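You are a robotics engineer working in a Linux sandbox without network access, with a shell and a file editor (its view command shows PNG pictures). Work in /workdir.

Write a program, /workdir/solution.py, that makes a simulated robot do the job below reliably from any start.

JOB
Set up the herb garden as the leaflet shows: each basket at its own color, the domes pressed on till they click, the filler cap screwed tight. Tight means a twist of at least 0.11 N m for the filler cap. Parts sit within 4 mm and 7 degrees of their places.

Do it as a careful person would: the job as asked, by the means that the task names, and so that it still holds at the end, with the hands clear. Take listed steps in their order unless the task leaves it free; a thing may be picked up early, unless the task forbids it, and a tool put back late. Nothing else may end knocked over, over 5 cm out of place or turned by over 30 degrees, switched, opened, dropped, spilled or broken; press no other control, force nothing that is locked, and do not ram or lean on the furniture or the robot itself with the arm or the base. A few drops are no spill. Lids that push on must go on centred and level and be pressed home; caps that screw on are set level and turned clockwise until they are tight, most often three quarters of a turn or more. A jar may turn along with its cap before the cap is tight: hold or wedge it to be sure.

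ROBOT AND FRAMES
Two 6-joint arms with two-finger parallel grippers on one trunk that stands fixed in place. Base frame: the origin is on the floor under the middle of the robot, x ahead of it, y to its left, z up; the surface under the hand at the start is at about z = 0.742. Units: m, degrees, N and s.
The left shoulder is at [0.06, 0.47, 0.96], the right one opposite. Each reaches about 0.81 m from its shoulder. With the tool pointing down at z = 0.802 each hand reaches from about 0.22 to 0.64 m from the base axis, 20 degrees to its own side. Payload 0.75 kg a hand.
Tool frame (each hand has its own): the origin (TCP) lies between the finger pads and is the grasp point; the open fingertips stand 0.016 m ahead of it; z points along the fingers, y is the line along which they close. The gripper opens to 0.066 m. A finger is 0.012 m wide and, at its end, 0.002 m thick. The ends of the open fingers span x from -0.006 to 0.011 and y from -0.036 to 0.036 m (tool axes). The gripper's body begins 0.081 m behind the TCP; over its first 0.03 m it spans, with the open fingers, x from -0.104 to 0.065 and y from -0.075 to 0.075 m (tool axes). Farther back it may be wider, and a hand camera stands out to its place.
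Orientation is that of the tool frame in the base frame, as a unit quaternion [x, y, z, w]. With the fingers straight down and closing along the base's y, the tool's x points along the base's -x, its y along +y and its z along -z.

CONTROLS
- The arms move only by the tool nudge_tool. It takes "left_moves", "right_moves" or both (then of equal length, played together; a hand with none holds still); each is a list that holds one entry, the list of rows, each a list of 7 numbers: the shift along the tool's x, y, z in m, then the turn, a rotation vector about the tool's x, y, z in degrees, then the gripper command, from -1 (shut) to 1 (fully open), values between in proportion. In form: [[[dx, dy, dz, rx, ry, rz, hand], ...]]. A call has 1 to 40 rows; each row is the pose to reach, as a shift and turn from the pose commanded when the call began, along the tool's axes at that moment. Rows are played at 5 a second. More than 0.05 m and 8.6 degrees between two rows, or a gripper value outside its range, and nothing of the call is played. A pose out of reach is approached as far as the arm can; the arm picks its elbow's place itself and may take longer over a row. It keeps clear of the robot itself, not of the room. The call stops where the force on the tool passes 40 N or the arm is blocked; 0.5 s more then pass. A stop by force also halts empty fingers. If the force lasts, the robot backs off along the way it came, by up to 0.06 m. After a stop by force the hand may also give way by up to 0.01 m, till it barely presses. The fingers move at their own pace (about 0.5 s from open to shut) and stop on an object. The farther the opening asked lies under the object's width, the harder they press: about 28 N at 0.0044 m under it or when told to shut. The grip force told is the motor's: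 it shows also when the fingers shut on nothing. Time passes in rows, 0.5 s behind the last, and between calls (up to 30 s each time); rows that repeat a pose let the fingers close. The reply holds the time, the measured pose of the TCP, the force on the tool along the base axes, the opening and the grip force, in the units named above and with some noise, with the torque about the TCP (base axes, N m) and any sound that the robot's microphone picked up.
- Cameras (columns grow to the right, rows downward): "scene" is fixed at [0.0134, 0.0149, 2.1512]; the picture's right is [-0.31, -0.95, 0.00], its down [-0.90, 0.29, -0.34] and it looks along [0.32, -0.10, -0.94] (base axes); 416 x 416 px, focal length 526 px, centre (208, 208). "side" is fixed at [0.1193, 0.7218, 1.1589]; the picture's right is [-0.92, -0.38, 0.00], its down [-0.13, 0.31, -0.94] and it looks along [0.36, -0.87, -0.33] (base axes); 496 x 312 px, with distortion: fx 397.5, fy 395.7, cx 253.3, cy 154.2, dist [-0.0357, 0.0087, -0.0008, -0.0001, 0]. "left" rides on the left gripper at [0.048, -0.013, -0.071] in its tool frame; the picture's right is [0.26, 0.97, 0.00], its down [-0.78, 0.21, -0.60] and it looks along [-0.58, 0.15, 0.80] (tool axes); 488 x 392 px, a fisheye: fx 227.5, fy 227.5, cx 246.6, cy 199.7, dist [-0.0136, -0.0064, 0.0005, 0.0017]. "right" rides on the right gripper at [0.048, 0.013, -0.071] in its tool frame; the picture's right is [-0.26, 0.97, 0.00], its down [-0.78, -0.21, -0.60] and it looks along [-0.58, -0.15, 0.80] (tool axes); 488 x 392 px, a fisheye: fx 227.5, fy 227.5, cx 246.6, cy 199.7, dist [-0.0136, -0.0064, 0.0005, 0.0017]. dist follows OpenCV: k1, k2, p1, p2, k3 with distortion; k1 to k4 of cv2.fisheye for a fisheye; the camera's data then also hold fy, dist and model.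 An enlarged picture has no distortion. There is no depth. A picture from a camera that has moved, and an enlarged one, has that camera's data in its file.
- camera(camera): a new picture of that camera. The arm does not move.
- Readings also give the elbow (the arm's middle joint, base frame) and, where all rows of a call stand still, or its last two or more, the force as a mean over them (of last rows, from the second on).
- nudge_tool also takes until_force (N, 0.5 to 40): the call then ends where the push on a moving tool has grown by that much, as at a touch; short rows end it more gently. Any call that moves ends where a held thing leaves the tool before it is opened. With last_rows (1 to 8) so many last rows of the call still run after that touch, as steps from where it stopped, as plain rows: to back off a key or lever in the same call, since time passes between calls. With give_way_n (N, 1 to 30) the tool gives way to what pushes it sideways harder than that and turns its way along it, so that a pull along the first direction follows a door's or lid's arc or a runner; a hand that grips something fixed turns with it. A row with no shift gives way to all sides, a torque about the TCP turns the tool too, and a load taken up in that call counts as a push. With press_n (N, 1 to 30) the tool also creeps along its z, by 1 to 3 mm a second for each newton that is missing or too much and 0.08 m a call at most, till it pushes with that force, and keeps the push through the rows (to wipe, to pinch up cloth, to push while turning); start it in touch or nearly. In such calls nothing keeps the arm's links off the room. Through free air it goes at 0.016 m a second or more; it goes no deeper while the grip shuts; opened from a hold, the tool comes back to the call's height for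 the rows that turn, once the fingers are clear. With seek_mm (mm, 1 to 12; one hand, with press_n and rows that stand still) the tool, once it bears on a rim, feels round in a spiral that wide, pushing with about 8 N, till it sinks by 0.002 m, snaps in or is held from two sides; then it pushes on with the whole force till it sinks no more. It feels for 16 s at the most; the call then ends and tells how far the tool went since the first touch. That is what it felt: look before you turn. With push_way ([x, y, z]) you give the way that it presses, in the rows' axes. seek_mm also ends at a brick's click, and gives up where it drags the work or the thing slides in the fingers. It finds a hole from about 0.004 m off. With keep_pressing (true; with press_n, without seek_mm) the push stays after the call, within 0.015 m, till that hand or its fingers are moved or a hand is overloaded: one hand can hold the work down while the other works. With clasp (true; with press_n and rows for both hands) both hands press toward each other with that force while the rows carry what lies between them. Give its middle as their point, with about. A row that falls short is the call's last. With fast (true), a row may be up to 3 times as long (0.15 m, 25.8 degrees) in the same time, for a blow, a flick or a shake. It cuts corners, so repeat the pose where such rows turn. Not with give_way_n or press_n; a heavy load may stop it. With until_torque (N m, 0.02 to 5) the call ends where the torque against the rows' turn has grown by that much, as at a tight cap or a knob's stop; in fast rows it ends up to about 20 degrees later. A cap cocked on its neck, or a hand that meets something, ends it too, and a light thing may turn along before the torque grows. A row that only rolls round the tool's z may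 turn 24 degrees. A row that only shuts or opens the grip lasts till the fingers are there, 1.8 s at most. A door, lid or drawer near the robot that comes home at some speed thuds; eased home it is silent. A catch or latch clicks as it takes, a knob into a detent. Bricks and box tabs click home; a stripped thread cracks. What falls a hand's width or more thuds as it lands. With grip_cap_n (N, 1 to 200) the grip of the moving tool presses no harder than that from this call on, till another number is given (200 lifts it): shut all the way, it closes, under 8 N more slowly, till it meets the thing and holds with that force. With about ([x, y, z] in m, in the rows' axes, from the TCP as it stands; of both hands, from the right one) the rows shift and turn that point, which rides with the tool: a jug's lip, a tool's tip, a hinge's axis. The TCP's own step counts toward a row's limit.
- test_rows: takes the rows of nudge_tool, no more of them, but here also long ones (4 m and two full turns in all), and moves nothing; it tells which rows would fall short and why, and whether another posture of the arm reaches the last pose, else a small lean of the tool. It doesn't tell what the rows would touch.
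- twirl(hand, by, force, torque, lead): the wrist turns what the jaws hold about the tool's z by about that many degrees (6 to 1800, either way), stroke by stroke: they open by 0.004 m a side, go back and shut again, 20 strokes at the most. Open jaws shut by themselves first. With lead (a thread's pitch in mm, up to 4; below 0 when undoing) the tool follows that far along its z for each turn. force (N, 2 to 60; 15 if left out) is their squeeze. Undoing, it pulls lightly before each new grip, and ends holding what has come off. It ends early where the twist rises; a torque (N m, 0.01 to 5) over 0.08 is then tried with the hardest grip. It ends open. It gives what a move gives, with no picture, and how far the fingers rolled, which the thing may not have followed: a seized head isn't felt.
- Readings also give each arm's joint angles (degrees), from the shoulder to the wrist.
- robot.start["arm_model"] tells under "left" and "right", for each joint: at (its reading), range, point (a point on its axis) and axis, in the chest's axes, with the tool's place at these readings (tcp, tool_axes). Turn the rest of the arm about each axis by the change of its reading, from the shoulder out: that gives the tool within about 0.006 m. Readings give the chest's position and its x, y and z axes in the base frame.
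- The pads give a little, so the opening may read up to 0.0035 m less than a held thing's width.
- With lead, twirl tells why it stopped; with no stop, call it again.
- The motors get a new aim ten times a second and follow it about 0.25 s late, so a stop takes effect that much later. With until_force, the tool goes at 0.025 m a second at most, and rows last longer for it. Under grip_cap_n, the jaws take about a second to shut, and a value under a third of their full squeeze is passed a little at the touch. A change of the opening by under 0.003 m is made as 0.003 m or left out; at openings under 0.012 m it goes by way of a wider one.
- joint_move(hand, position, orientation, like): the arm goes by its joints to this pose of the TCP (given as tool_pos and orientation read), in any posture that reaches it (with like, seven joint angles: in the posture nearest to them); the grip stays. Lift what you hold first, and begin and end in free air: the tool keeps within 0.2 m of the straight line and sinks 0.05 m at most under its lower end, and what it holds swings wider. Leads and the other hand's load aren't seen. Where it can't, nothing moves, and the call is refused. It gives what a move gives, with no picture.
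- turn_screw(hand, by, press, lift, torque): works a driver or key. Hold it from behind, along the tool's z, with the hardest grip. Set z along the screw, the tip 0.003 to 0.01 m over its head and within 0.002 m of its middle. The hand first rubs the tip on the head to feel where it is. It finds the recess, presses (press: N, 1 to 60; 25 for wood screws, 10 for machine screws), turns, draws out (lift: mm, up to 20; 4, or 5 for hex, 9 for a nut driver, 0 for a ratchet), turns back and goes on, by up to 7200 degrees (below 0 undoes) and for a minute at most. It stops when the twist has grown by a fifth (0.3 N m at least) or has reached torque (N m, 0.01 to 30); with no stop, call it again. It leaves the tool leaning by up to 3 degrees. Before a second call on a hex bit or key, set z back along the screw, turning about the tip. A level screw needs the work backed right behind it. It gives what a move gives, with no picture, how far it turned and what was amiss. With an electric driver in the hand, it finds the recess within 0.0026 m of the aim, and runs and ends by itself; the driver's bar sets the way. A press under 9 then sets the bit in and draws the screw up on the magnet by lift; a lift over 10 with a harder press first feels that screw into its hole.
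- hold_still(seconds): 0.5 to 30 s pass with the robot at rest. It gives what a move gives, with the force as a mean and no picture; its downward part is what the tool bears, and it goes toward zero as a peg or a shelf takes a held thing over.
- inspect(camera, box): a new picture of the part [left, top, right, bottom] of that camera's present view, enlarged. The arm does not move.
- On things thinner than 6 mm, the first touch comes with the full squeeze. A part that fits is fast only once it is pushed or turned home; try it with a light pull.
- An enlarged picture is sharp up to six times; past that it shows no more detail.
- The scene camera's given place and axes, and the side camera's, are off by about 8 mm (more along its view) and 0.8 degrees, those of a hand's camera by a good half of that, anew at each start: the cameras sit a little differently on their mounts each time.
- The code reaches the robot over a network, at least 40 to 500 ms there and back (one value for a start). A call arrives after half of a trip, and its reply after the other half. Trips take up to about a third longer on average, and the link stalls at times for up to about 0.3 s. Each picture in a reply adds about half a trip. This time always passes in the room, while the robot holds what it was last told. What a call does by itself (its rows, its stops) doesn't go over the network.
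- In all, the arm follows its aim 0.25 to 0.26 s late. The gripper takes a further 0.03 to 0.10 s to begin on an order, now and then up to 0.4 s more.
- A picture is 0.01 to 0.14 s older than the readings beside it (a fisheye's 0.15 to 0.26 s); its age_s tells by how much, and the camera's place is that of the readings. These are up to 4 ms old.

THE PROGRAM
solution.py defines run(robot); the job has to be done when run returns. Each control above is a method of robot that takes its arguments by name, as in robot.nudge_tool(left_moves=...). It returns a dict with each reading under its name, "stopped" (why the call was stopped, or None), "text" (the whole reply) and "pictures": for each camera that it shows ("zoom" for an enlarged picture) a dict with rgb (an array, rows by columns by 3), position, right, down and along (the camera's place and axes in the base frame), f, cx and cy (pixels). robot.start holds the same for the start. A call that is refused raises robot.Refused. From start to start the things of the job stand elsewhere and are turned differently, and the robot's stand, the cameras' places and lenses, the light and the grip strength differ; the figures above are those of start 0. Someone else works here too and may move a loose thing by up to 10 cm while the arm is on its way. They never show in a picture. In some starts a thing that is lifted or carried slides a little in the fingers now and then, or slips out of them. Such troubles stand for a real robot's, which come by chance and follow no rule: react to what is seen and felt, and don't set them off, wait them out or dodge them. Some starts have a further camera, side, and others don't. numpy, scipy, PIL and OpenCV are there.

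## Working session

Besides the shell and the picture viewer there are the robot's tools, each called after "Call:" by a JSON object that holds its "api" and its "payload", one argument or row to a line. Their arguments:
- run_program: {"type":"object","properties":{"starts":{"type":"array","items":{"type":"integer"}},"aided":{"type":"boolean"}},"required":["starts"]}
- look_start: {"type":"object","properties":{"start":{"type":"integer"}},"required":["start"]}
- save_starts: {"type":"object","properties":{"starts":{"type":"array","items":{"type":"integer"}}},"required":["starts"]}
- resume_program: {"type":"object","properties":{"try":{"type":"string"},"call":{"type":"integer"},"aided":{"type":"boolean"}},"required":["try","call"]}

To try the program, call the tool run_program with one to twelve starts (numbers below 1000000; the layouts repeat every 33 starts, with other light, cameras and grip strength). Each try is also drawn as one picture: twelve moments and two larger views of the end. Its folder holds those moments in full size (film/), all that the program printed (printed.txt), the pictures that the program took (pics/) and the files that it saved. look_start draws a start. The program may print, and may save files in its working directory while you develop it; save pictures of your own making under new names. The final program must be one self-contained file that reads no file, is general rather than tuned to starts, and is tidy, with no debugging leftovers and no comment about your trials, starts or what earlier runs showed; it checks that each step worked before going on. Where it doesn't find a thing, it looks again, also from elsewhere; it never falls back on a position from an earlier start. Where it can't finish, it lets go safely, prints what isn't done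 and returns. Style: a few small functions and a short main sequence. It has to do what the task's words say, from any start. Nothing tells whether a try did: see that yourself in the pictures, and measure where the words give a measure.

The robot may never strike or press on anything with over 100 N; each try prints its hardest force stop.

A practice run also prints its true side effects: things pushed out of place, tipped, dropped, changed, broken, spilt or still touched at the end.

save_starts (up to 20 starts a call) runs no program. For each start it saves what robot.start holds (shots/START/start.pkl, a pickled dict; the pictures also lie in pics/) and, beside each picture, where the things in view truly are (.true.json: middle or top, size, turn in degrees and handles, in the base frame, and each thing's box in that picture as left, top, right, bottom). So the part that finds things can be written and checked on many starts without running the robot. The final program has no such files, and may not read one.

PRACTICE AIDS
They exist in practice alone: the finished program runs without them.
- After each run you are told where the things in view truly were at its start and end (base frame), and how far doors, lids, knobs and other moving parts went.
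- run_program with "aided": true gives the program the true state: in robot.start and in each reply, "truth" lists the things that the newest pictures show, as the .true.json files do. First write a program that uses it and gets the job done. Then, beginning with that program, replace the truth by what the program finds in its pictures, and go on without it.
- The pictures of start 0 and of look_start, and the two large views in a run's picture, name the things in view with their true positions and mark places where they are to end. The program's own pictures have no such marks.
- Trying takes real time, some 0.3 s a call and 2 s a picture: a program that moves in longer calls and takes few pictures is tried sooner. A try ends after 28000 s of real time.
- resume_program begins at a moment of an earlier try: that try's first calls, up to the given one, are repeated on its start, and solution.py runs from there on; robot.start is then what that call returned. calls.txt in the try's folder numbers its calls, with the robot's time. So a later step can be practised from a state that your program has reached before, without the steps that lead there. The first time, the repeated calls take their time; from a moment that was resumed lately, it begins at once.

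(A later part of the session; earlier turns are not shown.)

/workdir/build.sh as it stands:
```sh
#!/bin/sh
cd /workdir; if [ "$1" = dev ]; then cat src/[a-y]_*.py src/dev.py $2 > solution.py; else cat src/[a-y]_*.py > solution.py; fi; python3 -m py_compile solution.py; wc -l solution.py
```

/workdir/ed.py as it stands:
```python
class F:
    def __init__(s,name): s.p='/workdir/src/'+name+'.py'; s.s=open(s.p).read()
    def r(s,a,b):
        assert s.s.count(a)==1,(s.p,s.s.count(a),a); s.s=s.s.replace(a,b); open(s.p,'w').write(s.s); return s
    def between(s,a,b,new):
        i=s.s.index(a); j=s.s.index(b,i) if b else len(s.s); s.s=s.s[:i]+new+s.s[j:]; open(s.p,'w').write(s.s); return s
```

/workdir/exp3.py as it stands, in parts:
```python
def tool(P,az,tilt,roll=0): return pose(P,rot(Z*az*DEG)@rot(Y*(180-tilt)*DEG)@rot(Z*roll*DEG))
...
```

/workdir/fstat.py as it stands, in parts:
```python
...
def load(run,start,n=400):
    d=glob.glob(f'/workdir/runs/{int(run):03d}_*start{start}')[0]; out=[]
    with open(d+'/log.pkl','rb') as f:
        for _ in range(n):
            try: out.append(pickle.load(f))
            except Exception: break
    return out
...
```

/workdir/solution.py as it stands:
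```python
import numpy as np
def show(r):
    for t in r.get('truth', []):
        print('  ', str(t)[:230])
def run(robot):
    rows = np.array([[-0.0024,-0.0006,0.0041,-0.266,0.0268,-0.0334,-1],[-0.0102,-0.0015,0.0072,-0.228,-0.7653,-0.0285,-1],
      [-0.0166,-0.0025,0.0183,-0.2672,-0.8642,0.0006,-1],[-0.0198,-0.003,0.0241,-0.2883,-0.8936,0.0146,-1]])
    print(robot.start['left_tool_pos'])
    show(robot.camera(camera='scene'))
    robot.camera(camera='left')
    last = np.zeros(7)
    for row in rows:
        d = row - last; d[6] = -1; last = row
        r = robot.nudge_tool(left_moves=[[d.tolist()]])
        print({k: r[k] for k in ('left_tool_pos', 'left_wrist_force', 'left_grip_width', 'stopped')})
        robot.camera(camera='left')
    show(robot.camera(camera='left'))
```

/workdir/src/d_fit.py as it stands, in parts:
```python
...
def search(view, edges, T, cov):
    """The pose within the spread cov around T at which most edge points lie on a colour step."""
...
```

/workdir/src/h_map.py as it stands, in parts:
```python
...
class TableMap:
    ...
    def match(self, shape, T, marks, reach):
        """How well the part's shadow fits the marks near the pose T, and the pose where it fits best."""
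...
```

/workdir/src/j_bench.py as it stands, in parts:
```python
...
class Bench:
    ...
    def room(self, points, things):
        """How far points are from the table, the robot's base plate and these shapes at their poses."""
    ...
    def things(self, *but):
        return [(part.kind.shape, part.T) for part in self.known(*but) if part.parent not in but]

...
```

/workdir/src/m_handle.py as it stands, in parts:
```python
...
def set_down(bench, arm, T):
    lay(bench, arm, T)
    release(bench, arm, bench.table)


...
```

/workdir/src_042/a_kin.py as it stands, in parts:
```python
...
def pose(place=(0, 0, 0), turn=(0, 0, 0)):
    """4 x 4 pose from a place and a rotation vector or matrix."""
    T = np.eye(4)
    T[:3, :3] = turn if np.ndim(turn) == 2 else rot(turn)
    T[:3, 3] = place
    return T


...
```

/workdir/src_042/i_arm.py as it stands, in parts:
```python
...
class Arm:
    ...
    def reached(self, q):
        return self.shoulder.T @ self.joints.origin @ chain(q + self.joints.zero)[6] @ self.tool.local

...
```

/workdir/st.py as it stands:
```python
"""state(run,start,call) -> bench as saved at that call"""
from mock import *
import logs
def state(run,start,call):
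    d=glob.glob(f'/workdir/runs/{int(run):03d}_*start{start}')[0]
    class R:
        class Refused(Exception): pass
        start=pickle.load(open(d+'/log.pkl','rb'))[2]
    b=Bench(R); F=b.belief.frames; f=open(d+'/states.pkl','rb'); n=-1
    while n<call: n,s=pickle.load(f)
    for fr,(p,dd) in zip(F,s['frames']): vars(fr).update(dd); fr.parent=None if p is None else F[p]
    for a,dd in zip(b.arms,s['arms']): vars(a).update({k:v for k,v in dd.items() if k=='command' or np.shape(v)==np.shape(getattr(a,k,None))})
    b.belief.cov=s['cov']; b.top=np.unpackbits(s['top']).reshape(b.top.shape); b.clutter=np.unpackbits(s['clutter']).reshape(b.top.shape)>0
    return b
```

View /workdir/v/a.png

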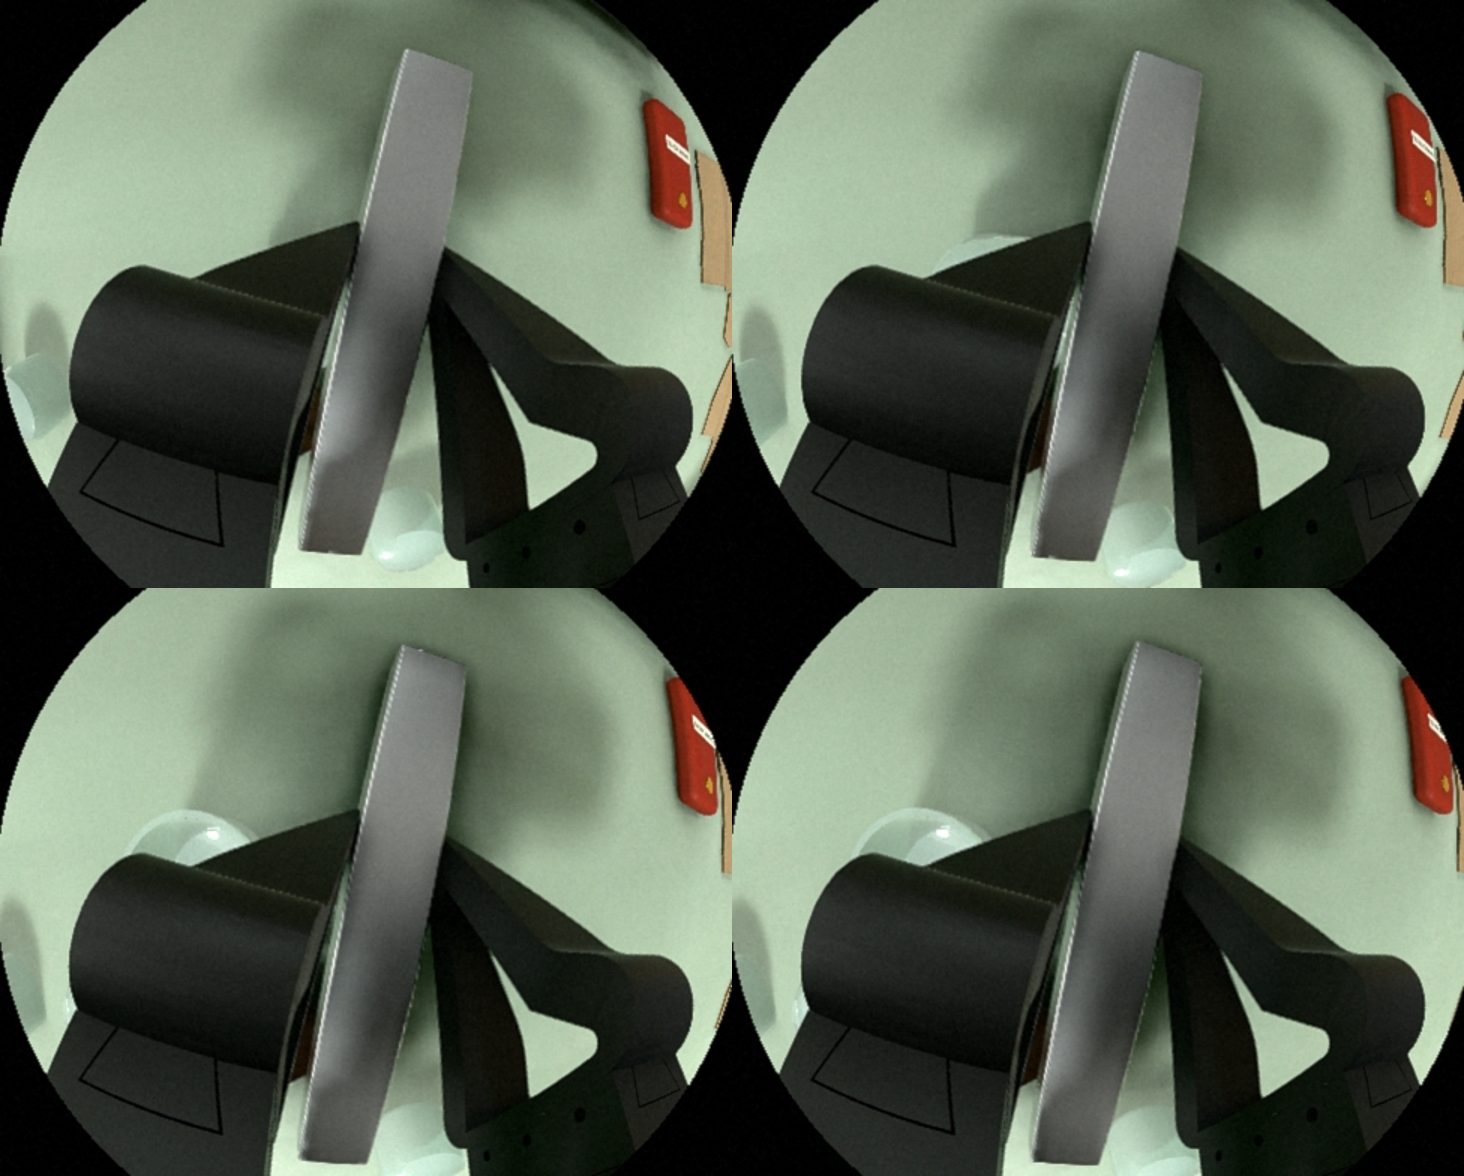

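```bash
cd /workdir; cat > t.py <<'E'
import re,glob,numpy as np
R=[]
for f in sorted(glob.glob('runs/0[34][0-9]_*/dev.txt')):
    if int(f[5:8]) not in (35,37,42): continue
    for l in open(f):
        m=re.match(r'(\d+) line (\w+) miss \[([^\]]*)\] .* F \[([^\]]*)\].*\((None,)?\)$',l.strip())
        if m: R.append((np.linalg.norm([float(x) for x in m[3].split()]),'line',f[5:18],m[1],m[3],m[4]))
        m=re.match(r'(\d+) travel (\w+) .* miss \[([^\]]*)\]',l.strip())
        if m: R.append((np.linalg.norm([float(x) for x in m[3].split()]),'travel',f[5:18],m[1],m[3],''))
for k in ('line','travel'):
    a=np.array([r[0] for r in R if r[1]==k]); print(k,len(a),np.percentile(a,[50,90,99,99.9,100]))
    for r in sorted([r for r in R if r[1]==k])[-12:]: print(r)
E
python3 t.py; grep -n "line" src/dev.py
```

```text
4:np.set_printoptions(precision=2, suppress=True, linewidth=220)
39:_wrap(Arm, 'line', lambda r, arm, T, *a, **k: log('   line', arm.name, 'miss', (arm.tool.T - T)[:3, 3] / MM, rotvec(arm.tool.T @ inv(T)) / DEG, 'F', _NOW['r'][arm.name + '_wrist_force'], 'w %.1f' % (arm.width / MM), k.get('push', a)))Traceback (most recent call last):
  File "/workdir/t.py", line 11, in <module>
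    a=np.array([r[0] for r in R if r[1]==k]); print(k,len(a),np.percentile(a,[50,90,99,99.9,100]))
                                                             ~~~~~~~~~~~~~^^^^^^^^^^^^^^^^^^^^^^^
    return _quantile_unchecked(
        a, q, axis, out, overwrite_input, method, keepdims, weights)
    return _ureduce(a,
                    func=_quantile_ureduce_func,
    ...<5 lines>...
                    overwrite_input=overwrite_input,
                    method=method)
    r = func(a, **kwargs)
    result = _quantile(arr,
                       quantiles=q,
    ...<2 lines>...
                       out=out,
                       weights=wgt)
    slices_having_nans = np.isnan(arr[-1, ...])
                                  ~~~^^^^^^^^^
IndexError: index -1 is out of bounds for axis 0 with size 0
```

```bash
cd /workdir && cat src/e_parts.py; sed -n '/^class Part/,$p' src/g_belief.py
```

```text
# ---------------------------------------------------------------- the kit (mm; z up from each part's foot)

RIM, FLOOR, CRADLE, SOCKET, SOCKET_FLOOR = 67, 6, (-70, 24), (0, 67.5), 30
LIP, DECK_TOP, NECK, NECK_TOP = 6.5, 10.7, (100, 33), 19.7
HOLES = [(57 * k, -12) for k in range(-2, 3)]
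FLANGE, LAMP_SOCKET = 36, (0, 46)


def tank_shape():
    s = Shape(box(-150, 150, -55, -51, 0, 65.4), box(-150, 150, 51, 55, 0, 65.4), box(-150, -146, -55, 55, 0, 65.4),
              box(146, 150, -55, 55, 0, 65.4), box(-150, 150, -55, 55, 0, FLOOR), box(-15.5, 15.5, 55, 80, 0, 65.7))
    s.frame(-150, 150, -55, 55, 65.4, (30, 14), gap=6)
    s.frame(-146.2, 146.2, -51.2, 51.2, 65.4, (10, 4), 1, gap=6)
    s.frame(-150, 150, -55, 55, 0.2, (20, 8), gap=6)
    s.frame(-11.4, 11.4, 59.2, 75.9, 65.7, (7, 6), 1, gap=1)
    s.line((-15, 80, 65.7), (15, 80, 65.7), 6, Y)
    x, y = CRADLE
    for e in (-1, 1):
        s.line((e * 15.5, 57, 65.7), (e * 15.5, 80, 65.7), 5, e * X)
        s.line((e * 15.5, 80, 5), (e * 15.5, 80, 65), 5, e * X)
        s.line((x + e * 24, y - 17, 13.8), (x + e * 24, y + 17, 13.8), 4, e * X)
        for f in (-1, 1):
            s.line((x + e * 14, y + f * 19, 13.8), (x + e * 22, y + f * 19, 13.8), 2, f * Y)
    return s


def deck_shape():
    s = Shape(box(-150, 150, -55, 55, LIP, DECK_TOP), cone(12, DECK_TOP, 12, NECK_TOP, at=NECK),
              box(-145, 145, -50, 50, 0, LIP))
    s.frame(-150, 150, -55, 55, DECK_TOP, (30, 12), 1, gap=2)
    s.frame(-150, 150, -55, 55, LIP, (30, 12), 1, gap=2)
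    for x, y in HOLES:
        s.circle(15.5, DECK_TOP, 16, x, y)
        s.frame(x - 22.1, x + 22.1, -52, -36.7, DECK_TOP + 0.2, (6, 3), -1, gap=1)
    s.circle(12, NECK_TOP, 12, *NECK)
    s.circle(9, NECK_TOP, 12, *NECK, step=1)
    s.block(-29.8, 29.8, 22, 34, 7, 30.8, 2.5, (4, 1, 1))
    return s


def basket_shape():
    s = Shape(cone(12.4, 0, 14.7, FLANGE), cone(21, FLANGE, 21, 39), cone(15.5, 39, 15.5, 50))
    for r, z, count in ((15.5, 50, 24), (13.4, 50, 24), (21, FLANGE, 32), (21, 39, 32), (12.4, 0.2, 24)):
        s.circle(r, z, count)
    s.side((0, 0, 0), 12.4, (0, 0, FLANGE), 14.7, 8)
    s.side((0, 0, 39), 15.5, (0, 0, 50), 15.5, 3)
    return s


def sponge_shape():
    s = Shape(cone(9.1, 0, 11.9, 34), cone(11.9, 34, 11.8, 56))
    s.circle(11.8, 56, 24)
    s.circle(9.1, 0.1, 24)
    s.circle(3, 56.1, 6, step=1)
    s.side((0, 0, 0), 9.1, (0, 0, 34), 11.9, 10)
    s.side((0, 0, 34), 11.9, (0, 0, 56), 11.8, 7)
    return s


def dome_shape():
    s = Shape(cone(19.1, 0, 18.95, 21), cone(18.95, 21, 15.8, 28.3), cone(15.8, 28.3, 8.4, 31.5))
    s.circle(19.1, 0.1, 48)
    s.side((0, 0, 0), 19.1, (0, 0, 21), 18.95, 8)
    s.shoulder(8.3, 21.3, 10.5, 40)
    s.circle(16, 28.8, 40, step=-2)
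    return s


def pump_shape():
    s = Shape(cone(5, 34, 5, 46))
    s.block(-19.9, 19.9, -14.9, 14.9, 0, 33.8, 2.5, (10, 8, 8))
    s.circle(5, 46, 14)
    s.circle(3.2, 46, 10, step=1)
    return s


def cap_shape():
    s = Shape(cone(16.5, 0, 16.2, 15.3, 4, 17))
    s.circle(16.5, 0.2, 40)
    s.circle(16.2, 15.3, 32)
    s.side((0, 0, 0), 16.5, (0, 0, 14), 16.5, 5)
    return s


def post_shape():
    s = Shape()
    s.block(-10.75, 10.75, -7.9, 7.9, -79.9, 79.9, 0.3, (8, 6, 24))
    return s


def lamp_shape():
    s = Shape()
    s.block(-109.9, 109.9, -58.4, -8.2, 0.3, 18, 4, (30, 10, 2))
    s.block(-15.3, 15.3, -9, 36, 0.2, 17.9, 0.6, (0, 10, 0))
    s.block(-15.3, 15.3, 33.8, 58.4, 0, 30.6, 0.3, (8, 6, 6))
    for x in np.linspace(50, 90, 7):
        for e in (-1, 1):
            s.frame(e * x - 1, e * x + 1, -47.3, -19.3, 18.2, (1, 2), 1)
    return s


def leaflet_shape():
    s = Shape(Solid([(x, y, z) for x in (-210, 210) for y, z in ((0, 0), (0, 4), (150.5, 265), (150.5, 0))]))
    s.line((-210, 0, 3), (210, 0, 3), 30, -Y)
    s.line((-210, 150.5, 265), (210, 150.5, 265), 30, Y)
    for e in (-1, 1):
        s.line((e * 210, 0, 4), (e * 210, 150.5, 265), 20, e * X)
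    return s


TIP, OPEN, SPARE = np.array([4.2, 0, 15]) * MM, 66 * MM, 10 * MM


@cache
def finger_shape(width):
    """Both fingers in the tool's frame, at an opening in mm."""
    s = Shape()
    for e in (-1, 1):
        def at(x, y, z):
            return np.array([x, e * (y + width / 2), z])
        tip = [at(x, y, 16.3) for x in (-0.6, 8.9) for y in (0, 1.7)]
        root = [at(x, y, z) for x, z in ((19.3, -38), (-26, -53), (19, -53)) for y in (6.3, 26.7)]
        bulge = [at(x, y, z) for x, z in ((19, -38), (27.5, -48), (27, -55), (-26, -53), (20, -82), (-20, -82))
                 for y in (7, 27)]
        s.solids += [Solid(tip + root), Solid(bulge)]
        s.line(at(8, 0, 16.5), at(0.3, -0.2, 16.1), 8, Z, 1)
        s.line(at(-0.6, -0.2, 16), at(-25.1, 6.6, -51), 24, -X, 1)
        s.line(at(8.7, 1.66, 16.54), at(16.6, 20.5, -24.1), 20, e * Y, 1)
        s.line(at(11, 1.17, 5.7), at(19.3, 5.9, -37.6), 6, X)
        s.line(at(2.3, 1.9, -2), at(-16.8, 7.1, -55), 8, X)
    return s


@cache
def gripper_shape(width):
    """Fingers, rail, camera, side block and wrist."""
    return Shape(*finger_shape(width).solids, box(-25, 25, -75, 75, -105, -81), box(38, 65, -25, 25, -90, -67),
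                 box(-104, -50, -24, 24, -150, -97), box(-34, 34, -40, 40, -220, -105))


def gripper_dots(width):
    return gripper_shape(round(min(width, OPEN) / MM)).dots


def turns(count):
    return [pose(turn=Z * 2 * np.pi * k / count) for k in range(count)]


@dataclass(eq=False)
class Grip:
    """A way to hold a part: the tool's pose in the part's frame."""
    T: np.ndarray
    width: float
    cost: float


def grips(point, width, headings=(0,), tilts=range(-40, 51, 10), cost=0):
    """Grips with the fingertips at a point, in mm. Tilted fingers reach a little past it."""
    return [Grip(pose(np.array(point) * MM, Z * heading * DEG) @ pose(4 * MM * np.sin(tilt * DEG) * X, Y * (180 - tilt) * DEG)
                 @ pose(-TIP), width * MM, cost) for heading in headings for tilt in tilts]


def side_grips(height, width, heading=0):
    """Grips across a part that has toppled."""
    return grips((0, 0, height), width, [heading], (70, 90, -90, -110, -130), 2)


def end_grips(length, tilts=(0,)):
    """Grips on the foot and the top of a part that has toppled."""
    lying = pose(length / 2 * MM * Z, X * np.pi / 2)
    return [Grip(lying @ grip.T @ pose(3 * MM * Z), grip.width, 8) for grip in grips((0, 0, 0), length, (0, 180), tilts)]


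class Kind:
    """What is known of a sort of part: alike are the turns that leave it the same; its weight and the squeeze
    that it bears are in N. Its feet are the points that go into its seat, by depth and with so much play, in mm.
    On its way in, its leading edge dips by lean degrees, along x and y; a part that goes over its seat dips the other
    edge. rests are the turns in degrees with which it can lie on the table, the usual one first, and fallen more grips
    for the others. Soft parts give in a grip."""

    def __init__(self, shape, alike, ways=(), weight=0, squeeze=28, soft=False, depth=0, play=1, feet=(0 * X,),
                 lean=(0, 0), rests=(0 * X,), fallen=()):
        self.shape, self.alike, self.round = shape, np.array(alike), len(alike) > 4
        self.weight, self.squeeze, self.soft, self.lean = weight, squeeze, soft, np.r_[lean, 0] * DEG
        self.depth, self.play, self.feet = depth * MM, play * MM, np.array(feet) * MM
        self.grips = [grip for grip in ways if shape.distance(apply(grip.T, gripper_dots(grip.width + SPARE))).min() > MM]
        self.rests, self.fallen = [self.lying(turn * DEG) for turn in rests], list(fallen)
        self.middle = (shape.corners().max(0) + shape.corners().min(0)) / 2

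    def lying(self, turn):
        """The part's pose on the table after this turn."""
        return pose(-Z * apply(pose(turn=turn), self.shape.corners())[:, 2].min(), turn)

    def headings(self, rest, count):
        """Such a pose in so many headings, as far as they differ."""
        return [T @ rest for T in turns(1 if self.round and rest[2, 2] > 0.9 else count)]


ROUND, FAR = turns(24), range(20, 61, 5)
LEAFLET, TANK = Kind(leaflet_shape(), turns(1)), Kind(tank_shape(), turns(1))
PUMP = Kind(pump_shape(), turns(2), grips((0, 0, 24), 40, (90,)) + grips((0, 0, 24), 30)
            + grips((0, 0, 38), 10, range(0, 180, 30), (0, 10, 20), 3) + grips((0, 0, 41), 10, range(0, 180, 30), FAR, 4),
            weight=0.6, depth=8, feet=((-20, 0, 0), (20, 0, 0)), lean=(4, 5), rests=(0 * X, 90 * X, 90 * Y),
            fallen=side_grips(17, 40, 90) + side_grips(17, 30) + end_grips(46, range(-90, 90, 15)))
DECK = Kind(deck_shape(), turns(1), grips((0, 28, 19), 12, (0, 180)) + grips((0, 27, 19), 59.6, (90, -90), cost=8),
            weight=2.2, depth=LIP, play=0.9, feet=((-145, 0, 0), (145, 0, 0), (0, -50, 0), (0, 50, 0)), lean=(0.7, 2.5))
CAP = Kind(cap_shape(), ROUND, grips((0, 0, 8), 33), squeeze=18, depth=3, rests=(0 * X, 90 * X), fallen=side_grips(8, 33))
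BASKET = Kind(basket_shape(), ROUND, grips((0, 0, 45), 31) + grips((0, 0, 46), 31, tilts=FAR, cost=2),
              squeeze=15, depth=FLANGE, play=2, rests=(0 * X, 76.6 * X), fallen=side_grips(18, 27))
SPONGE = Kind(sponge_shape(), ROUND, grips((0, 0, 47), 23.6) + grips((-2, 0, 51), 23.6, tilts=FAR, cost=3), squeeze=6,
              soft=True, depth=47, play=2.5, rests=(0 * X, 86 * X), fallen=side_grips(38, 23.6) + end_grips(56))
DOME = Kind(dome_shape(), ROUND, grips((0, 0, 14), 38) + grips((-1, 0, 17), 38, tilts=FAR, cost=3), squeeze=8,
            soft=True, depth=11, play=1.2, lean=(-10, -10), rests=(0 * X, 90 * X), fallen=side_grips(12, 38))
POST = Kind(post_shape(), [T @ U for T in turns(2) for U in (pose(), pose(turn=X * np.pi))],
            grips((0, 0, 20), 22, (90,), range(-130, -29, 10)) + grips((0, 0, 20), 16, (0,), range(-130, -29, 10), 1)
            + grips((0, 0, 55), 22, (90,), (-50, -40), 12) + grips((0, 0, 55), 16, (0,), (-50, -40), 12),
            weight=0.6, depth=36, play=0.7, feet=((-11, 0, -80), (11, 0, -80)), lean=(7, 9), rests=(90 * X, 90 * Y))
LAMP = Kind(lamp_shape(), turns(1), grips((0, 5, 8), 30.6, (90, -90)) + grips((0, 16, 8), 30.6, (90, -90), cost=1)
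            + grips((0, 3, 12), 30.6, (90,), FAR, 3) + grips((0, 7, 14), 30.6, (90,), FAR, 4)
            + grips((30, -33.3, 8), 50, (0, 180), cost=3) + grips((-30, -33.3, 8), 50, (0, 180), cost=3),
            weight=1.5, depth=26, play=0.7, feet=((-11, 46, 0), (11, 46, 0)), lean=(-6, -8))
class Part(Frame):
    """A thing of the kit. It has no parent while it is not known where it is. tried lists the grips used on it,
    missed the poses at which it was sought in vain."""

    def __init__(self, belief, name, kind, colour):
        self.name, self.kind, self.colour = name, kind, colour
        self.tried, self.missed, self.lost_at = [], [], None
        super().__init__(belief, None, pose(), spread(0, 0))

    @property
    def located(self):
        return self.parent.located if isinstance(self.parent, Part) else self.parent is not None

    @property
    def middle(self):
        return apply(self.T, self.kind.middle)

    @property
    def toppled(self):
        return self.T[2, :3] @ self.kind.rests[0][2, :3] < 0.9

    @property
    def grips(self):
        return self.kind.grips + (self.kind.fallen if self.toppled else [])

    def loosen(self, cov):
        free = np.r_[np.ones(5), not self.kind.round]
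        super().loosen(cov * free * free[:, None])

    def attach(self, parent, mm, degrees, T=None):
        T = self.T if T is None else T
        self.put(parent, inv(parent.T) @ T, level(T, mm, degrees))

    def forget(self):
        self.put(None, pose(), spread(0, 0))

    def lose(self):
        self.lost_at = self.middle if self.located else self.lost_at
        self.forget()

    def surprise(self, wary):
        """How much speaks against the part being found at its present pose."""
        again = sum(np.linalg.norm((T - self.T)[:3, 3]) < 0.015 and T[2, :3] @ self.T[2, :3] > 0.9 for T in self.missed)
        far = 0.25 if self.lost_at is None else min(0.1 + np.linalg.norm(self.middle - self.lost_at), 0.4)
        return wary * far + min(0.09 * (again + self.toppled) ** 2, 0.5)

    def jolt(self):
        """How the part may move unnoticed: by sliding on the table, in the fingers or in its seat."""
        if not self.parent.parent:
            return level(self.T, (5, 5, 0.2), (0.2, 0.2, 4))
        if isinstance(self.parent, Part):
            return spread((1.5, 1.5, 3), 3)
        A = carry(inv(self.local) @ pose(TIP))
        return A @ spread((3, 0.5, 4), (4, 12, 4)) @ A.T + level(self.T, (0, 0, 3.5), 0)

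    def slide(self, mm, degrees):
        """Allows for the part having slid on what it stands on."""
        self.loosen(level(self.T, (mm, mm, 0), (0, 0, degrees)))


class Trouble(Exception):
    """A step did not go as planned."""


MISHAPS = Trouble, ValueError, IndexError, cv2.error  # the sums may fail on a picture that shows nothing of use


class Link:
    """Calls the robot's controls and counts the clicks that it hears."""

    def __init__(self, robot):
        self.robot, self.start, self.clicks = robot, robot.start, 0

    def call(self, control, **arguments):
        try:
            reply = getattr(self.robot, control)(**arguments)
        except self.robot.Refused as refusal:
            raise Trouble(refusal) from refusal
        self.clicks += any(sound in reply['text'] for sound in ('click', 'snap'))
        return reply


class Camera(Frame):
    def __init__(self, link, name, belief, parent, local, cov):
        super().__init__(belief, parent, local, cov)
        self.link, self.name, self.fingers = link, name, Shape()

    def shoot(self):
        self.whole = View(self.link.call('camera', camera=self.name)['pictures'][self.name], self)
        return self.whole

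    def zoom(self, middle, half):
        """An enlarged picture of a square of the last whole one."""
        size = self.whole.size
        half = np.clip(half, size[0] / 12, size.min() / 2)
        middle = np.clip(middle, half, size - half)
        reply = self.link.call('inspect', camera=self.name, box=np.r_[middle - half, middle + half].astype(int).tolist())
        return View(reply['pictures']['zoom'], self, self.whole)
```

```bash
cd /workdir && grep -m3 " line " runs/042_start105/dev.txt; grep -m2 "travel" runs/042_start105/dev.txt; sed -i 's/(\\d+) line (/(\\d+)\\s+line (/; s/(\\d+) travel (/(\\d+)\\s+travel (/' t.py; python3 t.py 2>&1 | tail -28
```

```text
  50  129 p25    line right miss [0.24 0.59 0.86] [ 0.43 -0.16  0.02] F [1.7, 1.9, 4.2] w 50.0 ()
  51  131 p25    line right miss [ 0.86 -0.29  1.12] [ 0.11 -0.3  -0.1 ] F [1.9, 1.3, 3.6] w 50.0 0
  58  146 p28    line right miss [-1.01  1.39 -0.3 ] [0.12 0.35 0.43] F [8.0, 10.0, -3.8] w 39.3 (None,)
   5   10 p0    travel left [0.21 0.58 1.08] miss [-1.4 -1.5  0.6] q [ 36. -33. 116.   0.  97.   2.]
   6   14 p0    travel right [ 0.21 -0.58  1.08] miss [-0.2  0.3  0.6] q [-36. -33. 116.   0.  97.  -2.]
Traceback (most recent call last):
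  File "/workdir/t.py", line 11, in <module>
    a=np.array([r[0] for r in R if r[1]==k]); print(k,len(a),np.percentile(a,[50,90,99,99.9,100]))
                                                             ~~~~~~~~~~~~~^^^^^^^^^^^^^^^^^^^^^^^
IndexError: index -1 is out of bounds for axis 0 with size 0
```

```bash
cd /workdir && cat > t.py <<'E'
import re,glob,numpy as np
R=[]
for f in sorted(glob.glob('runs/0[34][0-9]_*/dev.txt')):
    if int(f[5:8]) not in (35,37,42): continue
    for l in open(f):
        m=re.search(r'(\d+) +\d+ p\d+ +line (\w+) miss \[([^\]]*)\] .* F \[([^\]]*)\].*\((None,)?\)$',l.strip())
        if m: R.append((round(np.linalg.norm([float(x) for x in m[3].split()]),1),'line',f[5:18],m[1],m[3],m[4]))
        m=re.search(r'(\d+) +\d+ p\d+ +travel (\w+) .* miss \[([^\]]*)\]',l.strip())
        if m: R.append((round(np.linalg.norm([float(x) for x in m[3].split()]),1),'travel',f[5:18],m[1],m[3],''))
for k in ('line','travel'):
    a=np.array([r[0] for r in R if r[1]==k]); print(k,len(a),np.percentile(a,[50,90,99,99.9,100]))
    for r in sorted([r for r in R if r[1]==k])[-12:]: print(*r)
E
python3 t.py
```

```text
line 2257 [1.3    2.6    4.4    6.6744 7.5   ]
5.2 line 042_start116/ 545  1.5  -1.02  4.82 -6.5, 2.3, 2.1
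5.6 line 037_start98/d 739 -0.86  1.15 -5.41 1.4, -2.8, 0.6
5.7 line 035_start86/d 372 -0.48 -1.03 -5.6  -4.3, -7.2, 1.1
5.7 line 037_start92/d 50  1.55 -2.42 -4.93 7.2, 11.6, -5.0
5.7 line 037_start96/d 129 -0.31 -2.18  5.3  -12.0, 12.1, -2.4
6.2 line 035_start79/d 64 -1.26 -1.88 -5.79 -5.3, -7.8, 2.7
6.3 line 042_start110/ 576 -2.22 -1.9  -5.54 -7.2, -7.9, 3.4
6.4 line 042_start116/ 63 -0.32 -1.14 -6.24 8.1, 11.8, -5.4
6.6 line 037_start104/ 164  1.93 -1.65  6.05 8.5, -7.3, -4.7
6.7 line 042_start106/ 184 -0.4   2.21  6.33 -0.9, -2.7, 1.1
7.5 line 037_start103/ 570  3.48 -1.45  6.48 -6.6, 3.8, 2.6
7.5 line 037_start98/d 791 1.45 1.18 7.24 -4.5, -7.5, -3.0
travel 3378 [ 1.9     3.8     6.9    10.5869 12.6   ]
8.7 travel 035_start88/d 399 -0.28  2.44 -8.35 
9.2 travel 037_start97/d 797  3.67  1.61 -8.24 
9.6 travel 042_start107/ 179 -1.34 -0.89  9.43 
9.7 travel 037_start97/d 825 -1.21 -2.66 -9.26 
10.1 travel 037_start92/d 27 -0.61 -1.4  -9.96 
10.1 travel 037_start97/d 762 -3.76  0.83  9.35 
10.3 travel 037_start97/d 565 -3.86 -0.46  9.56 
10.4 travel 037_start97/d 738  1.08 -4.75 -9.15 
10.7 travel 042_start107/ 112 -2.48  0.4  10.4  
10.9 travel 042_start116/ 27   0.96  -1.24 -10.74 
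11.0 travel 037_start101/ 651  -0.96   0.08 -10.97 
12.6 travel 037_start97/d 534 -1.74 -0.97 12.47 
```

```bash
cd /workdir && cat > t.py <<'E'
import re,glob,numpy as np,logs
R=[]
for f in sorted(glob.glob('runs/0[34][0-9]_*/dev.txt')):
    if int(f[5:8]) not in (37,42): continue
    st=f.split('start')[1].split('/')[0]
    try: L=[c for c in logs.load(int(f[5:8]),st) if not c[0].startswith('note')]
    except Exception as e: print(f,e); continue
    for l in open(f):
        m=re.search(r'(\d+) +(\d+) p\d+ +(line|travel) (\w+) (miss .*\((None,)?\)$|\[)',l.strip())
        if m:
            r=L[int(m[1])][2]
            if m[4]+'_wrist_force' in r: R.append((r[m[4]+'_wrist_force'][2],m[3],f[5:18],m[1],m[2],r['t']))
for k in ('line','travel'):
    a=np.array([r[0] for r in R if r[1]==k]); print(k,len(a),np.percentile(a,[50,90,99,99.9,100]))
    for r in sorted([r for r in R if r[1]==k])[-6:]: print(*r)
E
python3 t.py
```

```text
line 1541 [2.1   3.2   3.9   4.492 5.4  ]
4.2 line 042_start105/ 50 129 128.8
4.2 line 042_start112/ 214 418 418.1
4.4 line 037_start97/d 396 707 707.0
4.4 line 042_start109/ 224 405 404.7
4.6 line 042_start116/ 639 1339 1339.4
5.4 line 042_start108/ 369 738 738.0
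travel 2297 [2.5    3.5    4.4    4.8704 4.9   ]
4.7 travel 042_start112/ 366 637 636.6
4.8 travel 037_start99/d 575 1202 1202.0
4.8 travel 042_start105/ 6 14 13.6
4.9 travel 037_start93/d 314 594 594.0
4.9 travel 037_start96/d 558 951 951.3
4.9 travel 042_start115/ 431 744 744.1
```

```bash
cd /workdir && python3 - <<'E'
from ed import F
F('i_arm').r("if np.linalg.norm((self.tool.T - self.reached(last))[:3, 3]) > 0.015:", "if np.linalg.norm((self.tool.T - self.reached(last))[:3, 3]) > 0.015 or self.push > 10:")
F('k_plan').r("np.where(room > -4 * MM, 4 * np.exp(-room.clip(-4 * MM) / (3 * MM)), np.inf)","np.where(room > -3 * MM, 4 * np.exp(-room.clip(-3 * MM) / (3 * MM)), np.inf)")
F('k_plan').r("bench.things(part) + [(BASE_PLATE, pose(-0.05 * Z))]","bench.things(part) + bench.blocked")
F('j_bench').r("""np.zeros(CELLS, bool)
""","""np.zeros(CELLS, bool)
        self.blocked = [(BASE_PLATE, pose(-0.05 * Z))]
""")
F('m_handle').r("""def set_down(bench, arm, T):
    lay(bench, arm, T)
""","""def set_down(bench, arm, T):
    \"\"\"Puts the held part on the table. A place where that fails counts as blocked from then on.\"\"\"
    bench.blocked.append((arm.load.kind.shape, T))
    lay(bench, arm, T)
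    bench.blocked.pop()
""")
E
cat mockall.sh; grep -h -B3 "slipped out" runs/03[0-9]_*/dev.txt runs/04[0-2]_*/dev.txt | grep -v fit | cut -c1-140 | tail -40; ./build.sh dev; (sh mockall.sh > mock_047.txt 2>&1 &)
```

```text
cd /workdir; L=${@:-$(seq 0 32) 67 68 69 70 71 2035 63 2044}; echo $L | tr ' ' '\n' | xargs -P2 -n4 sh -c 'python3 mock.py "$@" 2>&1 | uniq | tr "\n" " " | sed "s/ calls [0-9]* pics [0-9]* cpu \([0-9]*\) / \1\n/g"' _ | cut -c1-330 > v/m.txt; cat v/m.txt
2163 solution.py
```

```bash
cd /workdir && grep -l "slipped out" runs/0[34]*/dev.txt | while read f; do echo $f; grep -v " fit " $f | grep -B4 "TROUBLE it slipped" | cut -c1-130; done | tail -90
```

```text
(no output)
```

```bash
cd /workdir && grep -c "slipped" runs/0[34]*/printed.txt | grep -v ":0"; for f in $(grep -l "slipped" runs/0[34]*/printed.txt); do d=$(dirname $f); echo $d; grep -v " fit " $d/dev.txt | grep -m1 -B3 "slipped" | cut -c1-130; done | tail -70
```

```text
(no output)
```

```bash
cd /workdir && cat runs/03[3-7]*/printed.txt runs/04[0-2]*/printed.txt | grep ": " | cut -c1-70 | sort | uniq -c | sort -rn | head -30
```

```text
     14 dome: no grip reaches both the part and its place
     13 dome: it is not where it was
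      6 pump: it is not where it was
      6 post: no camera shows the post
      5 sponge: it does not show in its place
      3 pump: no grip reaches both the part and its place
      3 post: no grip reaches both the part and its place
      3 green basket: it is not where it was
      2 post: something is in the way
      2 Stopped, as the dome could not be fitted. Not done: lamp, post, dome, 
      1 yellow basket: it is not between the fingers
      1 sponge: no grip reaches both the part and its place
      1 purple basket: it is not where it was
      1 purple basket: it does not show in its place
      1 pump: stopped in row 6 (right hand): the held thing left the tool; the
      1 pump: stopped in row 5 (right hand): the force on the tool passed its 
      1 pump: stopped in row 4 (right hand): the force on the tool passed its 
      1 pump: stopped in row 1 (right hand): the held thing left the tool; the
      1 post: stopped in row 6 (right hand): the held thing left the tool; the
      1 post: stopped in row 5 (right hand): the held thing left the tool; the
      1 lamp: stopped in row 7 (right hand): the held thing left the tool; the
      1 lamp: stopped in row 6 (right hand): the held thing left the tool; the
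      1 lamp: stopped in row 3 (right hand): the held thing left the tool; the
      1 lamp: it has shifted too far in the fingers
      1 green basket: the fingers did not close on it
      1 green basket: it is not between the fingers
      1 filler cap: stopped in row 3 (right hand): the held thing left the too
      1 filler cap: stopped in row 3 (right hand): the force on the tool passe
      1 filler cap: stopped in row 3 (left hand): the force on the tool passed
      1 filler cap: it is not where it was
```

```bash
cd /workdir && for f in $(grep -l "held thing left" runs/0[234]*/printed.txt); do d=$(dirname $f); echo $d; grep -v " fit \|TEXT" $d/dev.txt | grep -B3 "TROUBLE.*held thing left" | cut -c1-110; done | tail -64
```

```text
 671 1102 p251    line right miss [2.2  0.89 0.97] [ 0.46 -0.11  0.01] F [-2.1, -3.6, 2.7] w 32.0 0
 673 1104 p252    line right miss [ 1.02 -0.5  -0.15] [ 0.26 -0.32  0.03] F [5.1, 9.4, -4.8] w 32.0 0
 675 1106 p253    grip (0, 28) w 21.1 26.4
 676 1108 p253 TROUBLE stopped in row 5 (right hand): the held thing left the tool; the commanded pose is now 
runs/034_start71
 688 1422 p271    line right miss [-0.65 -0.12 -0.71] [-0.09  0.09 -0.17] F [-0.1, -0.1, 2.9] w 41.1 ()
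 689 1424 p271    line right miss [0.07 0.04 0.53] [-0.13 -0.12 -0.1 ] F [-6.3, 0.0, 2.9] w 41.1 0
 691 1427 p272    grip (0, 28) w 30.3 26.6
 694 1433 p273 TROUBLE stopped in row 6 (right hand): the held thing left the tool; the commanded pose is now 
--
 712 1457 p285    line right miss [-0.12  0.23  0.75] [-0.15  0.11 -0.09] F [1.6, -0.4, 2.2] w 41.1 ()
 713 1459 p285    line right miss [-0.31 -0.12 -0.74] [-0.03 -0.03  0.  ] F [2.9, -0.4, 1.4] w 41.1 0
 715 1462 p286    grip (0, 28) w 30.3 25.8
 716 1465 p286 TROUBLE stopped in row 7 (right hand): the held thing left the tool; the commanded pose is now 
runs/035_start89
 615 1026 p233    line right miss [-1.17 -0.18 -0.68] [ 0.02  0.28 -0.01] F [0.0, -0.3, 2.6] w 32.0 ()
 616 1027 p233    line right miss [0.   0.05 0.03] [ 0.11  0.05 -0.04] F [-6.6, -3.5, 3.4] w 31.9 0
 618 1029 p234    grip (0, 28) w 21.1 25.7
 621 1034 p235 TROUBLE stopped in row 5 (right hand): the held thing left the tool; the commanded pose is now 
runs/037_start95
  39  106 p19    line right miss [ 0.24 -0.76 -0.57] [0.19 0.09 0.05] F [0.9, 1.3, 2.8] w 40.0 ()
  40  108 p19    line right miss [ 0.24 -0.62 -0.31] [-0.23  0.03 -0.14] F [1.3, 0.4, 2.4] w 40.0 0
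  42  109 p20    grip (0, 28) w 29.1 28.8
  43  111 p20 TROUBLE stopped in row 6 (right hand): the held thing left the tool; the commanded pose is now t
runs/037_start99
 649 1349 p238    line right miss [ 1.28  0.56 -1.01] [ 0.09  0.23 -0.13] F [0.9, 1.5, 3.2] w 31.9 ()
 650 1351 p238    line right miss [ 0.93 -0.73  0.79] [ 0.01  0.19 -0.28] F [1.8, 1.5, 3.2] w 31.9 0
 652 1353 p239    grip (0, 28) w 21.3 25.9
 655 1360 p240 TROUBLE stopped in row 6 (right hand): the held thing left the tool; the commanded pose is now 
runs/042_start107
  40  103 p20    line right miss [-0.23  0.17 -0.1 ] [-0.14  0.11  0.11] F [-0.3, -0.3, 2.4] w 49.9 ()
  41  104 p20    line right miss [-0.23 -0.37  0.2 ] [-0.06 -0.06 -0.04] F [0.9, 1.0, 2.3] w 49.9 0
  43  106 p21    grip (0, 28) w 39.3 24.8
  46  112 p22 TROUBLE stopped in row 1 (right hand): the held thing left the tool; the commanded pose is now t
runs/042_start112
 636 1157 p237    line right miss [-0.21 -0.44 -0.29] [-0.11 -0.36 -0.1 ] F [1.3, 1.1, 3.2] w 40.9 ()
 637 1158 p237    line right miss [ 0.23 -0.4   0.35] [-0.08 -0.   -0.09] F [-4.5, -0.1, 1.3] w 40.9 0
 639 1160 p238    grip (0, 28) w 30.4 23.8
 642 1165 p239 TROUBLE stopped in row 3 (right hand): the held thing left the tool; the commanded pose is now 
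runs/042_start113
 182  343 p65    twist 0.18 F [10.2, 10.8, -0.3] z 837.0 w 31.7
 183  346 p65    twist 0.21 F [6.6, 7.7, 0.3] z 837.0 w 30.4
 184  348 p65    twist 0.03 F [0.6, 0.2, 3.4] z 838.0 w 21.4
 185  350 p65 TROUBLE stopped in row 3 (right hand): the held thing left the tool; the commanded pose is now t
runs/045_start107
   3   95 p1    line right miss [-0.13 -0.63  0.53] [ 0.05  0.03 -0.36] F [0.2, 1.1, 3.0] w 49.9 ()
   4   97 p1    line right miss [-0.33 -0.51 -0.12] [0.07 0.14 0.03] F [0.5, 0.1, 3.4] w 49.9 0
   6   99 p2    grip (0, 28) w 39.3 25.0
   9  105 p3 TROUBLE stopped in row 1 (right hand): the held thing left the tool; the commanded pose is now th
runs/046_start114
 480  934 p198  LOWER 19 beside 2.7 above 24.7 [-1.   0.8 24.7  8.2 -8.4  0.1] ()
 481  936 p198    line left miss [1.58 0.18 1.98] [ 0.02 -0.18  0.18] F [-7.4, 5.1, 3.2] w 36.9 (None,)
 482  936 p199  LOWER 19 beside 2.0 above 25.6 [ -2.8   0.1  25.6  12.8 -10.4   0.3] ()
 483  940 p199 TROUBLE stopped in row 5 (left hand): the held thing left the tool; the commanded pose is now t
runs/046_start92
 461  811 p205  LOWER 19 beside 1.9 above 20.6 [ 2.8 -1.9 20.6  8.6  4.8  0. ] ()
 462  814 p205    line left miss [ 0.83 -0.67  2.09] [-0.1  -0.03  0.  ] F [7.1, -8.5, 0.8] w 35.0 (None,)
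 464  814 p207  LOWER 19 beside 1.5 above 21.2 [ 2.5 -1.5 21.2  8.8  4.2 -0. ] ()
 465  817 p207 TROUBLE stopped in row 5 (left hand): the held thing left the tool; the commanded pose is now t
runs/046_start99
 353  843 p151    twist 0.15 F [-0.4, 0.1, 4.0] z 839.2 w 31.9
 354  847 p151    twist 0.23 F [-1.2, 0.3, -0.4] z 839.2 w 31.2
 355  850 p151    twist 0.04 F [-2.7, 1.0, 0.6] z 839.1 w 26.2
 356  853 p151 TROUBLE stopped in row 7 (right hand): the held thing left the tool; the commanded pose is now 
```

```bash
cd /workdir && sleep 570; cat v/m.txt | wc -l
```

```text
1
```

```bash
cd /workdir && while pgrep -f mock.py >/dev/null; do sleep 5; done; cut -c1-200 mock_047.txt
```

```text
Traceback (most recent call last):   File "/workdir/mock.py", line 52, in <module>     i,*d=map(int,arg.split(':')); LAYOUT=i%33; R=Mock(i); t0=time.time(); TR=truth_poses(lay.things(LAYOUT))         
```

```bash
cd /workdir && cat mock.py | head -70; python3 mock.py 0 2>&1 | tail -8
```

```text
"""kinematic mock: ideal arms, faked perception"""
import os; os.environ["OPENBLAS_NUM_THREADS"]="1"; os.environ["OMP_NUM_THREADS"]="1"
import glob, sys, pickle, lay, time, traceback
for _f in sorted(glob.glob('/workdir/src/[a-y]_*.py')): exec(compile(open(_f).read(),_f,'exec'))
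np.set_printoptions(precision=2,suppress=True,linewidth=220)
def truth_poses(things):
    out={}
    for t in things:
        n=t['name']; key={'herb garden tank':'tank','garden pump':'pump','herb garden deck':'deck','peat sponge':'sponge','lamp post':'post','grow lamp':'lamp','filler cap':'filler cap'}.get(n,n.replace(' pod',''))
        T=pose((*t['centre'][:2],t['foot_top_z'][0]),Z*t['yaw']*DEG)
        if key=='tank': T=T@pose((0,-.0125,0))
        if key=='post': T=T@POST.rests[0]
        out.setdefault(key,[]).append(T)
    return out
class Mock:
    class Refused(Exception): pass
    def __init__(self,i):
        self.start=pickle.load(open(f'/workdir/shots/{i}/start.pkl','rb')); s=self.start; self.t=0; self.n=0; self.p=0
        self.cmd={a:pose(s[a+'_tool_pos'],Rotation.from_quat(s[a+'_orientation']).as_matrix()) for a in ('left','right')}
        self.mount={a:inv(self.cmd[a])@View(s['pictures'][a],None).given for a in self.cmd}
        self.foot={a:pose((.06,y,.96)) for a,y in (('left',.47),('right',-.47))}
        self.q={a:joints_for(inv(self.foot[a])@self.cmd[a]) for a in self.cmd}; self.w={a:.066 for a in self.cmd}; self.stop_w={a:0 for a in self.cmd}
    def T(self,a): return self.foot[a]@chain(self.q[a])[6]
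    def go(self,a,T):
        c=joints_for(inv(self.foot[a])@T); assert np.isfinite(c).all(),'command out of reach'
        g=weight(chain(c)); mid=c-LAG[:,0]-LAG[:,1]*g; band=LAG[:,2]+LAG[:,3]*abs(g)
        self.q[a]=np.clip(self.q[a],mid-band,mid+band); self.cmd[a]=T
    def reply(self):
        r={'stopped':None,'text':'','t':self.t}; self.n+=1
        for a in self.cmd:
            T=self.T(a); r.update({a+'_tool_pos':T[:3,3].round(4).tolist(),a+'_orientation':Rotation.from_matrix(T[:3,:3]).as_quat().round(3).tolist(),a+'_grip_width':max(self.w[a],self.stop_w[a]),a+'_wrist_force':[0,0,0],a+'_torque':[0,0,0],a+'_joint angles':[0]*7})
        return r
    def nudge_tool(self,**k):
        for a in self.cmd:
            if a+'_moves' in k:
                S=self.cmd[a]; last=pose(); assert len(k[a+'_moves'][0])<=40
                for row in k[a+'_moves'][0]:
                    D=pose(row[:3],np.radians(row[3:6])); d=twist(inv(last)@D); last=D
                    if np.linalg.norm(d[:3])>.05 or np.linalg.norm(d[3:])>8.6*DEG or abs(row[6])>1: raise self.Refused(str(d))
                    self.go(a,S@D); self.w[a]=.033*(row[6]+1); self.t+=.2
        self.t+=.8; return self.reply()
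    def joint_move(self,hand,position,orientation,like): self.go(hand,pose(position,Rotation.from_quat(orientation).as_matrix())); return self.reply()
    def camera(self,camera):
        p=dict(self.start['pictures'][camera]); self.p+=1; self.t+=.4
        if camera in self.cmd:
            C=self.T(camera)@self.mount[camera]; p.update(position=C[:3,3],right=C[:3,0],down=C[:3,1],along=C[:3,2])
        return {'pictures':{camera:p},'text':''}
    def inspect(self,camera,box): return {'pictures':{'zoom':self.camera(camera)['pictures'][camera]},'text':''}
if __name__=='__main__':
    exec(open('/workdir/mock_patch.py').read())
    for arg in sys.argv[1:]:
        i,*d=map(int,arg.split(':')); LAYOUT=i%33; R=Mock(i); t0=time.time(); TR=truth_poses(lay.things(LAYOUT))
        SHIFT=pose(np.r_[(truth_poses(lay.things(i))['tank'][0]-TR['tank'][0])[:2,3]+np.array(d or (0,0))*MM,0])
        try: run(R)
        except Exception: traceback.print_exc(limit=-3)
        print('layout',arg,'t %.0f calls %d pics %d cpu %.0f'%(R.t,R.n,R.p,time.time()-t0))
Traceback (most recent call last):
  File "/workdir/mock.py", line 52, in <module>
    i,*d=map(int,arg.split(':')); LAYOUT=i%33; R=Mock(i); t0=time.time(); TR=truth_poses(lay.things(LAYOUT))
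                                                                                         ^^^^^^^^^^
AttributeError: 'function' object has no attribute 'things'
```

```bash
cd /workdir && sed -i 's/import glob, sys, pickle, lay, time/import glob, sys, pickle, lay as LAY, time/; s/\blay\.things/LAY.things/g' mock.py; grep -l "lay\.things" *.py; sed -i 's/\blay\.things/LAY.things/g' mock_patch.py topm.py; python3 mock.py 0 2>&1 | tail -8;  (sh mockall.sh > mock_047.txt 2>&1 &) ; sleep 480
```

```text
chk.py
diag.py
dist.py
STROKE R-10 x210|layout 0 t 1080 calls 398 pics 238 cpu 37
```

```bash
cd /workdir && for i in $(seq 110); do pgrep -f mock.py >/dev/null || break; sleep 5; done; cut -c1-200 mock_047.txt
```

```text
STROKE R10 x210|layout 4 t 1032 44
STROKE R10 x210|layout 5 t 1044 46
STROKE R-10 x210|layout 6 t 1037 55
STROKE R10 x210|layout 7 t 988 33
STROKE R-10 x210|layout 0 t 1080 36
STROKE R-0 x210|layout 1 t 1064 53
deck L0 STOP0.80|STROKE R10 x210|layout 2 t 1069 57
FETCH sponge|STROKE L10 x210|layout 3 t 1074 48
STROKE L20 x120|layout 8 t 1117 53
FETCH dome|STROKE R-10 x210|layout 9 t 1022 34
STROKE R-10 x210|layout 10 t 1017 50
STROKE L40 x60|layout 11 t 1199 45
STROKE R-10 x210|layout 12 t 1051 53
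STROKE R-10 x210|layout 13 t 1054 54
STROKE R20 x150|layout 14 t 1055 50
FETCH sponge|STROKE R30 x90|layout 15 t 1092 43
STROKE R-10 x210|layout 16 t 1074 53
FETCH dome|STROKE R-10 x210|layout 17 t 1071 52
FETCH sponge|STROKE R-0 x210|layout 18 t 1096 53
deck L0 STOP0.74|STROKE R-10 x210|layout 19 t 1050 48
STROKE R20 x150|layout 20 t 1046 45
deck L-40 STOP0.80|STROKE R20 x180|layout 21 t 1086 56
STROKE R10 x210|layout 22 t 1053 58
STROKE R-10 x210|layout 23 t 998 42
deck L-20 STOP0.80|STROKE R-10 x210|layout 24 t 1049 49
deck L-30 STOP0.82|STROKE R10 x210|layout 25 t 1061 46
STROKE R10 x210|layout 26 t 1016 47
STROKE R10 x210|layout 27 t 1007 46
STROKE L30 x150|layout 28 t 1077 46
STROKE R20 x150|layout 29 t 1017 44
deck L0 STOP0.74|STROKE R20 x150|layout 30 t 1078 50
STROKE R-10 x210|layout 31 t 1035 47
STROKE R30 x90|layout 32 t 1063 36
STROKE R-10 x210|layout 67 t 1020 46
FETCH sponge|STROKE R-0 x210|layout 68 t 1129 54
STROKE L10 x210|layout 69 t 1037 43
STROKE R-10 x210|layout 70 t 1016 50
STROKE R-10 x210|layout 71 t 994 46
STROKE R10 x210|layout 2035 t 1089 51
deck L-40 STOP0.81|STROKE R30 x90|layout 63 t 1157 43
STROKE R-0 x210|Stopped, as the dome could not be fitted. Not done: lamp, post, dome, dome layout 2044 t 1329 85
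```

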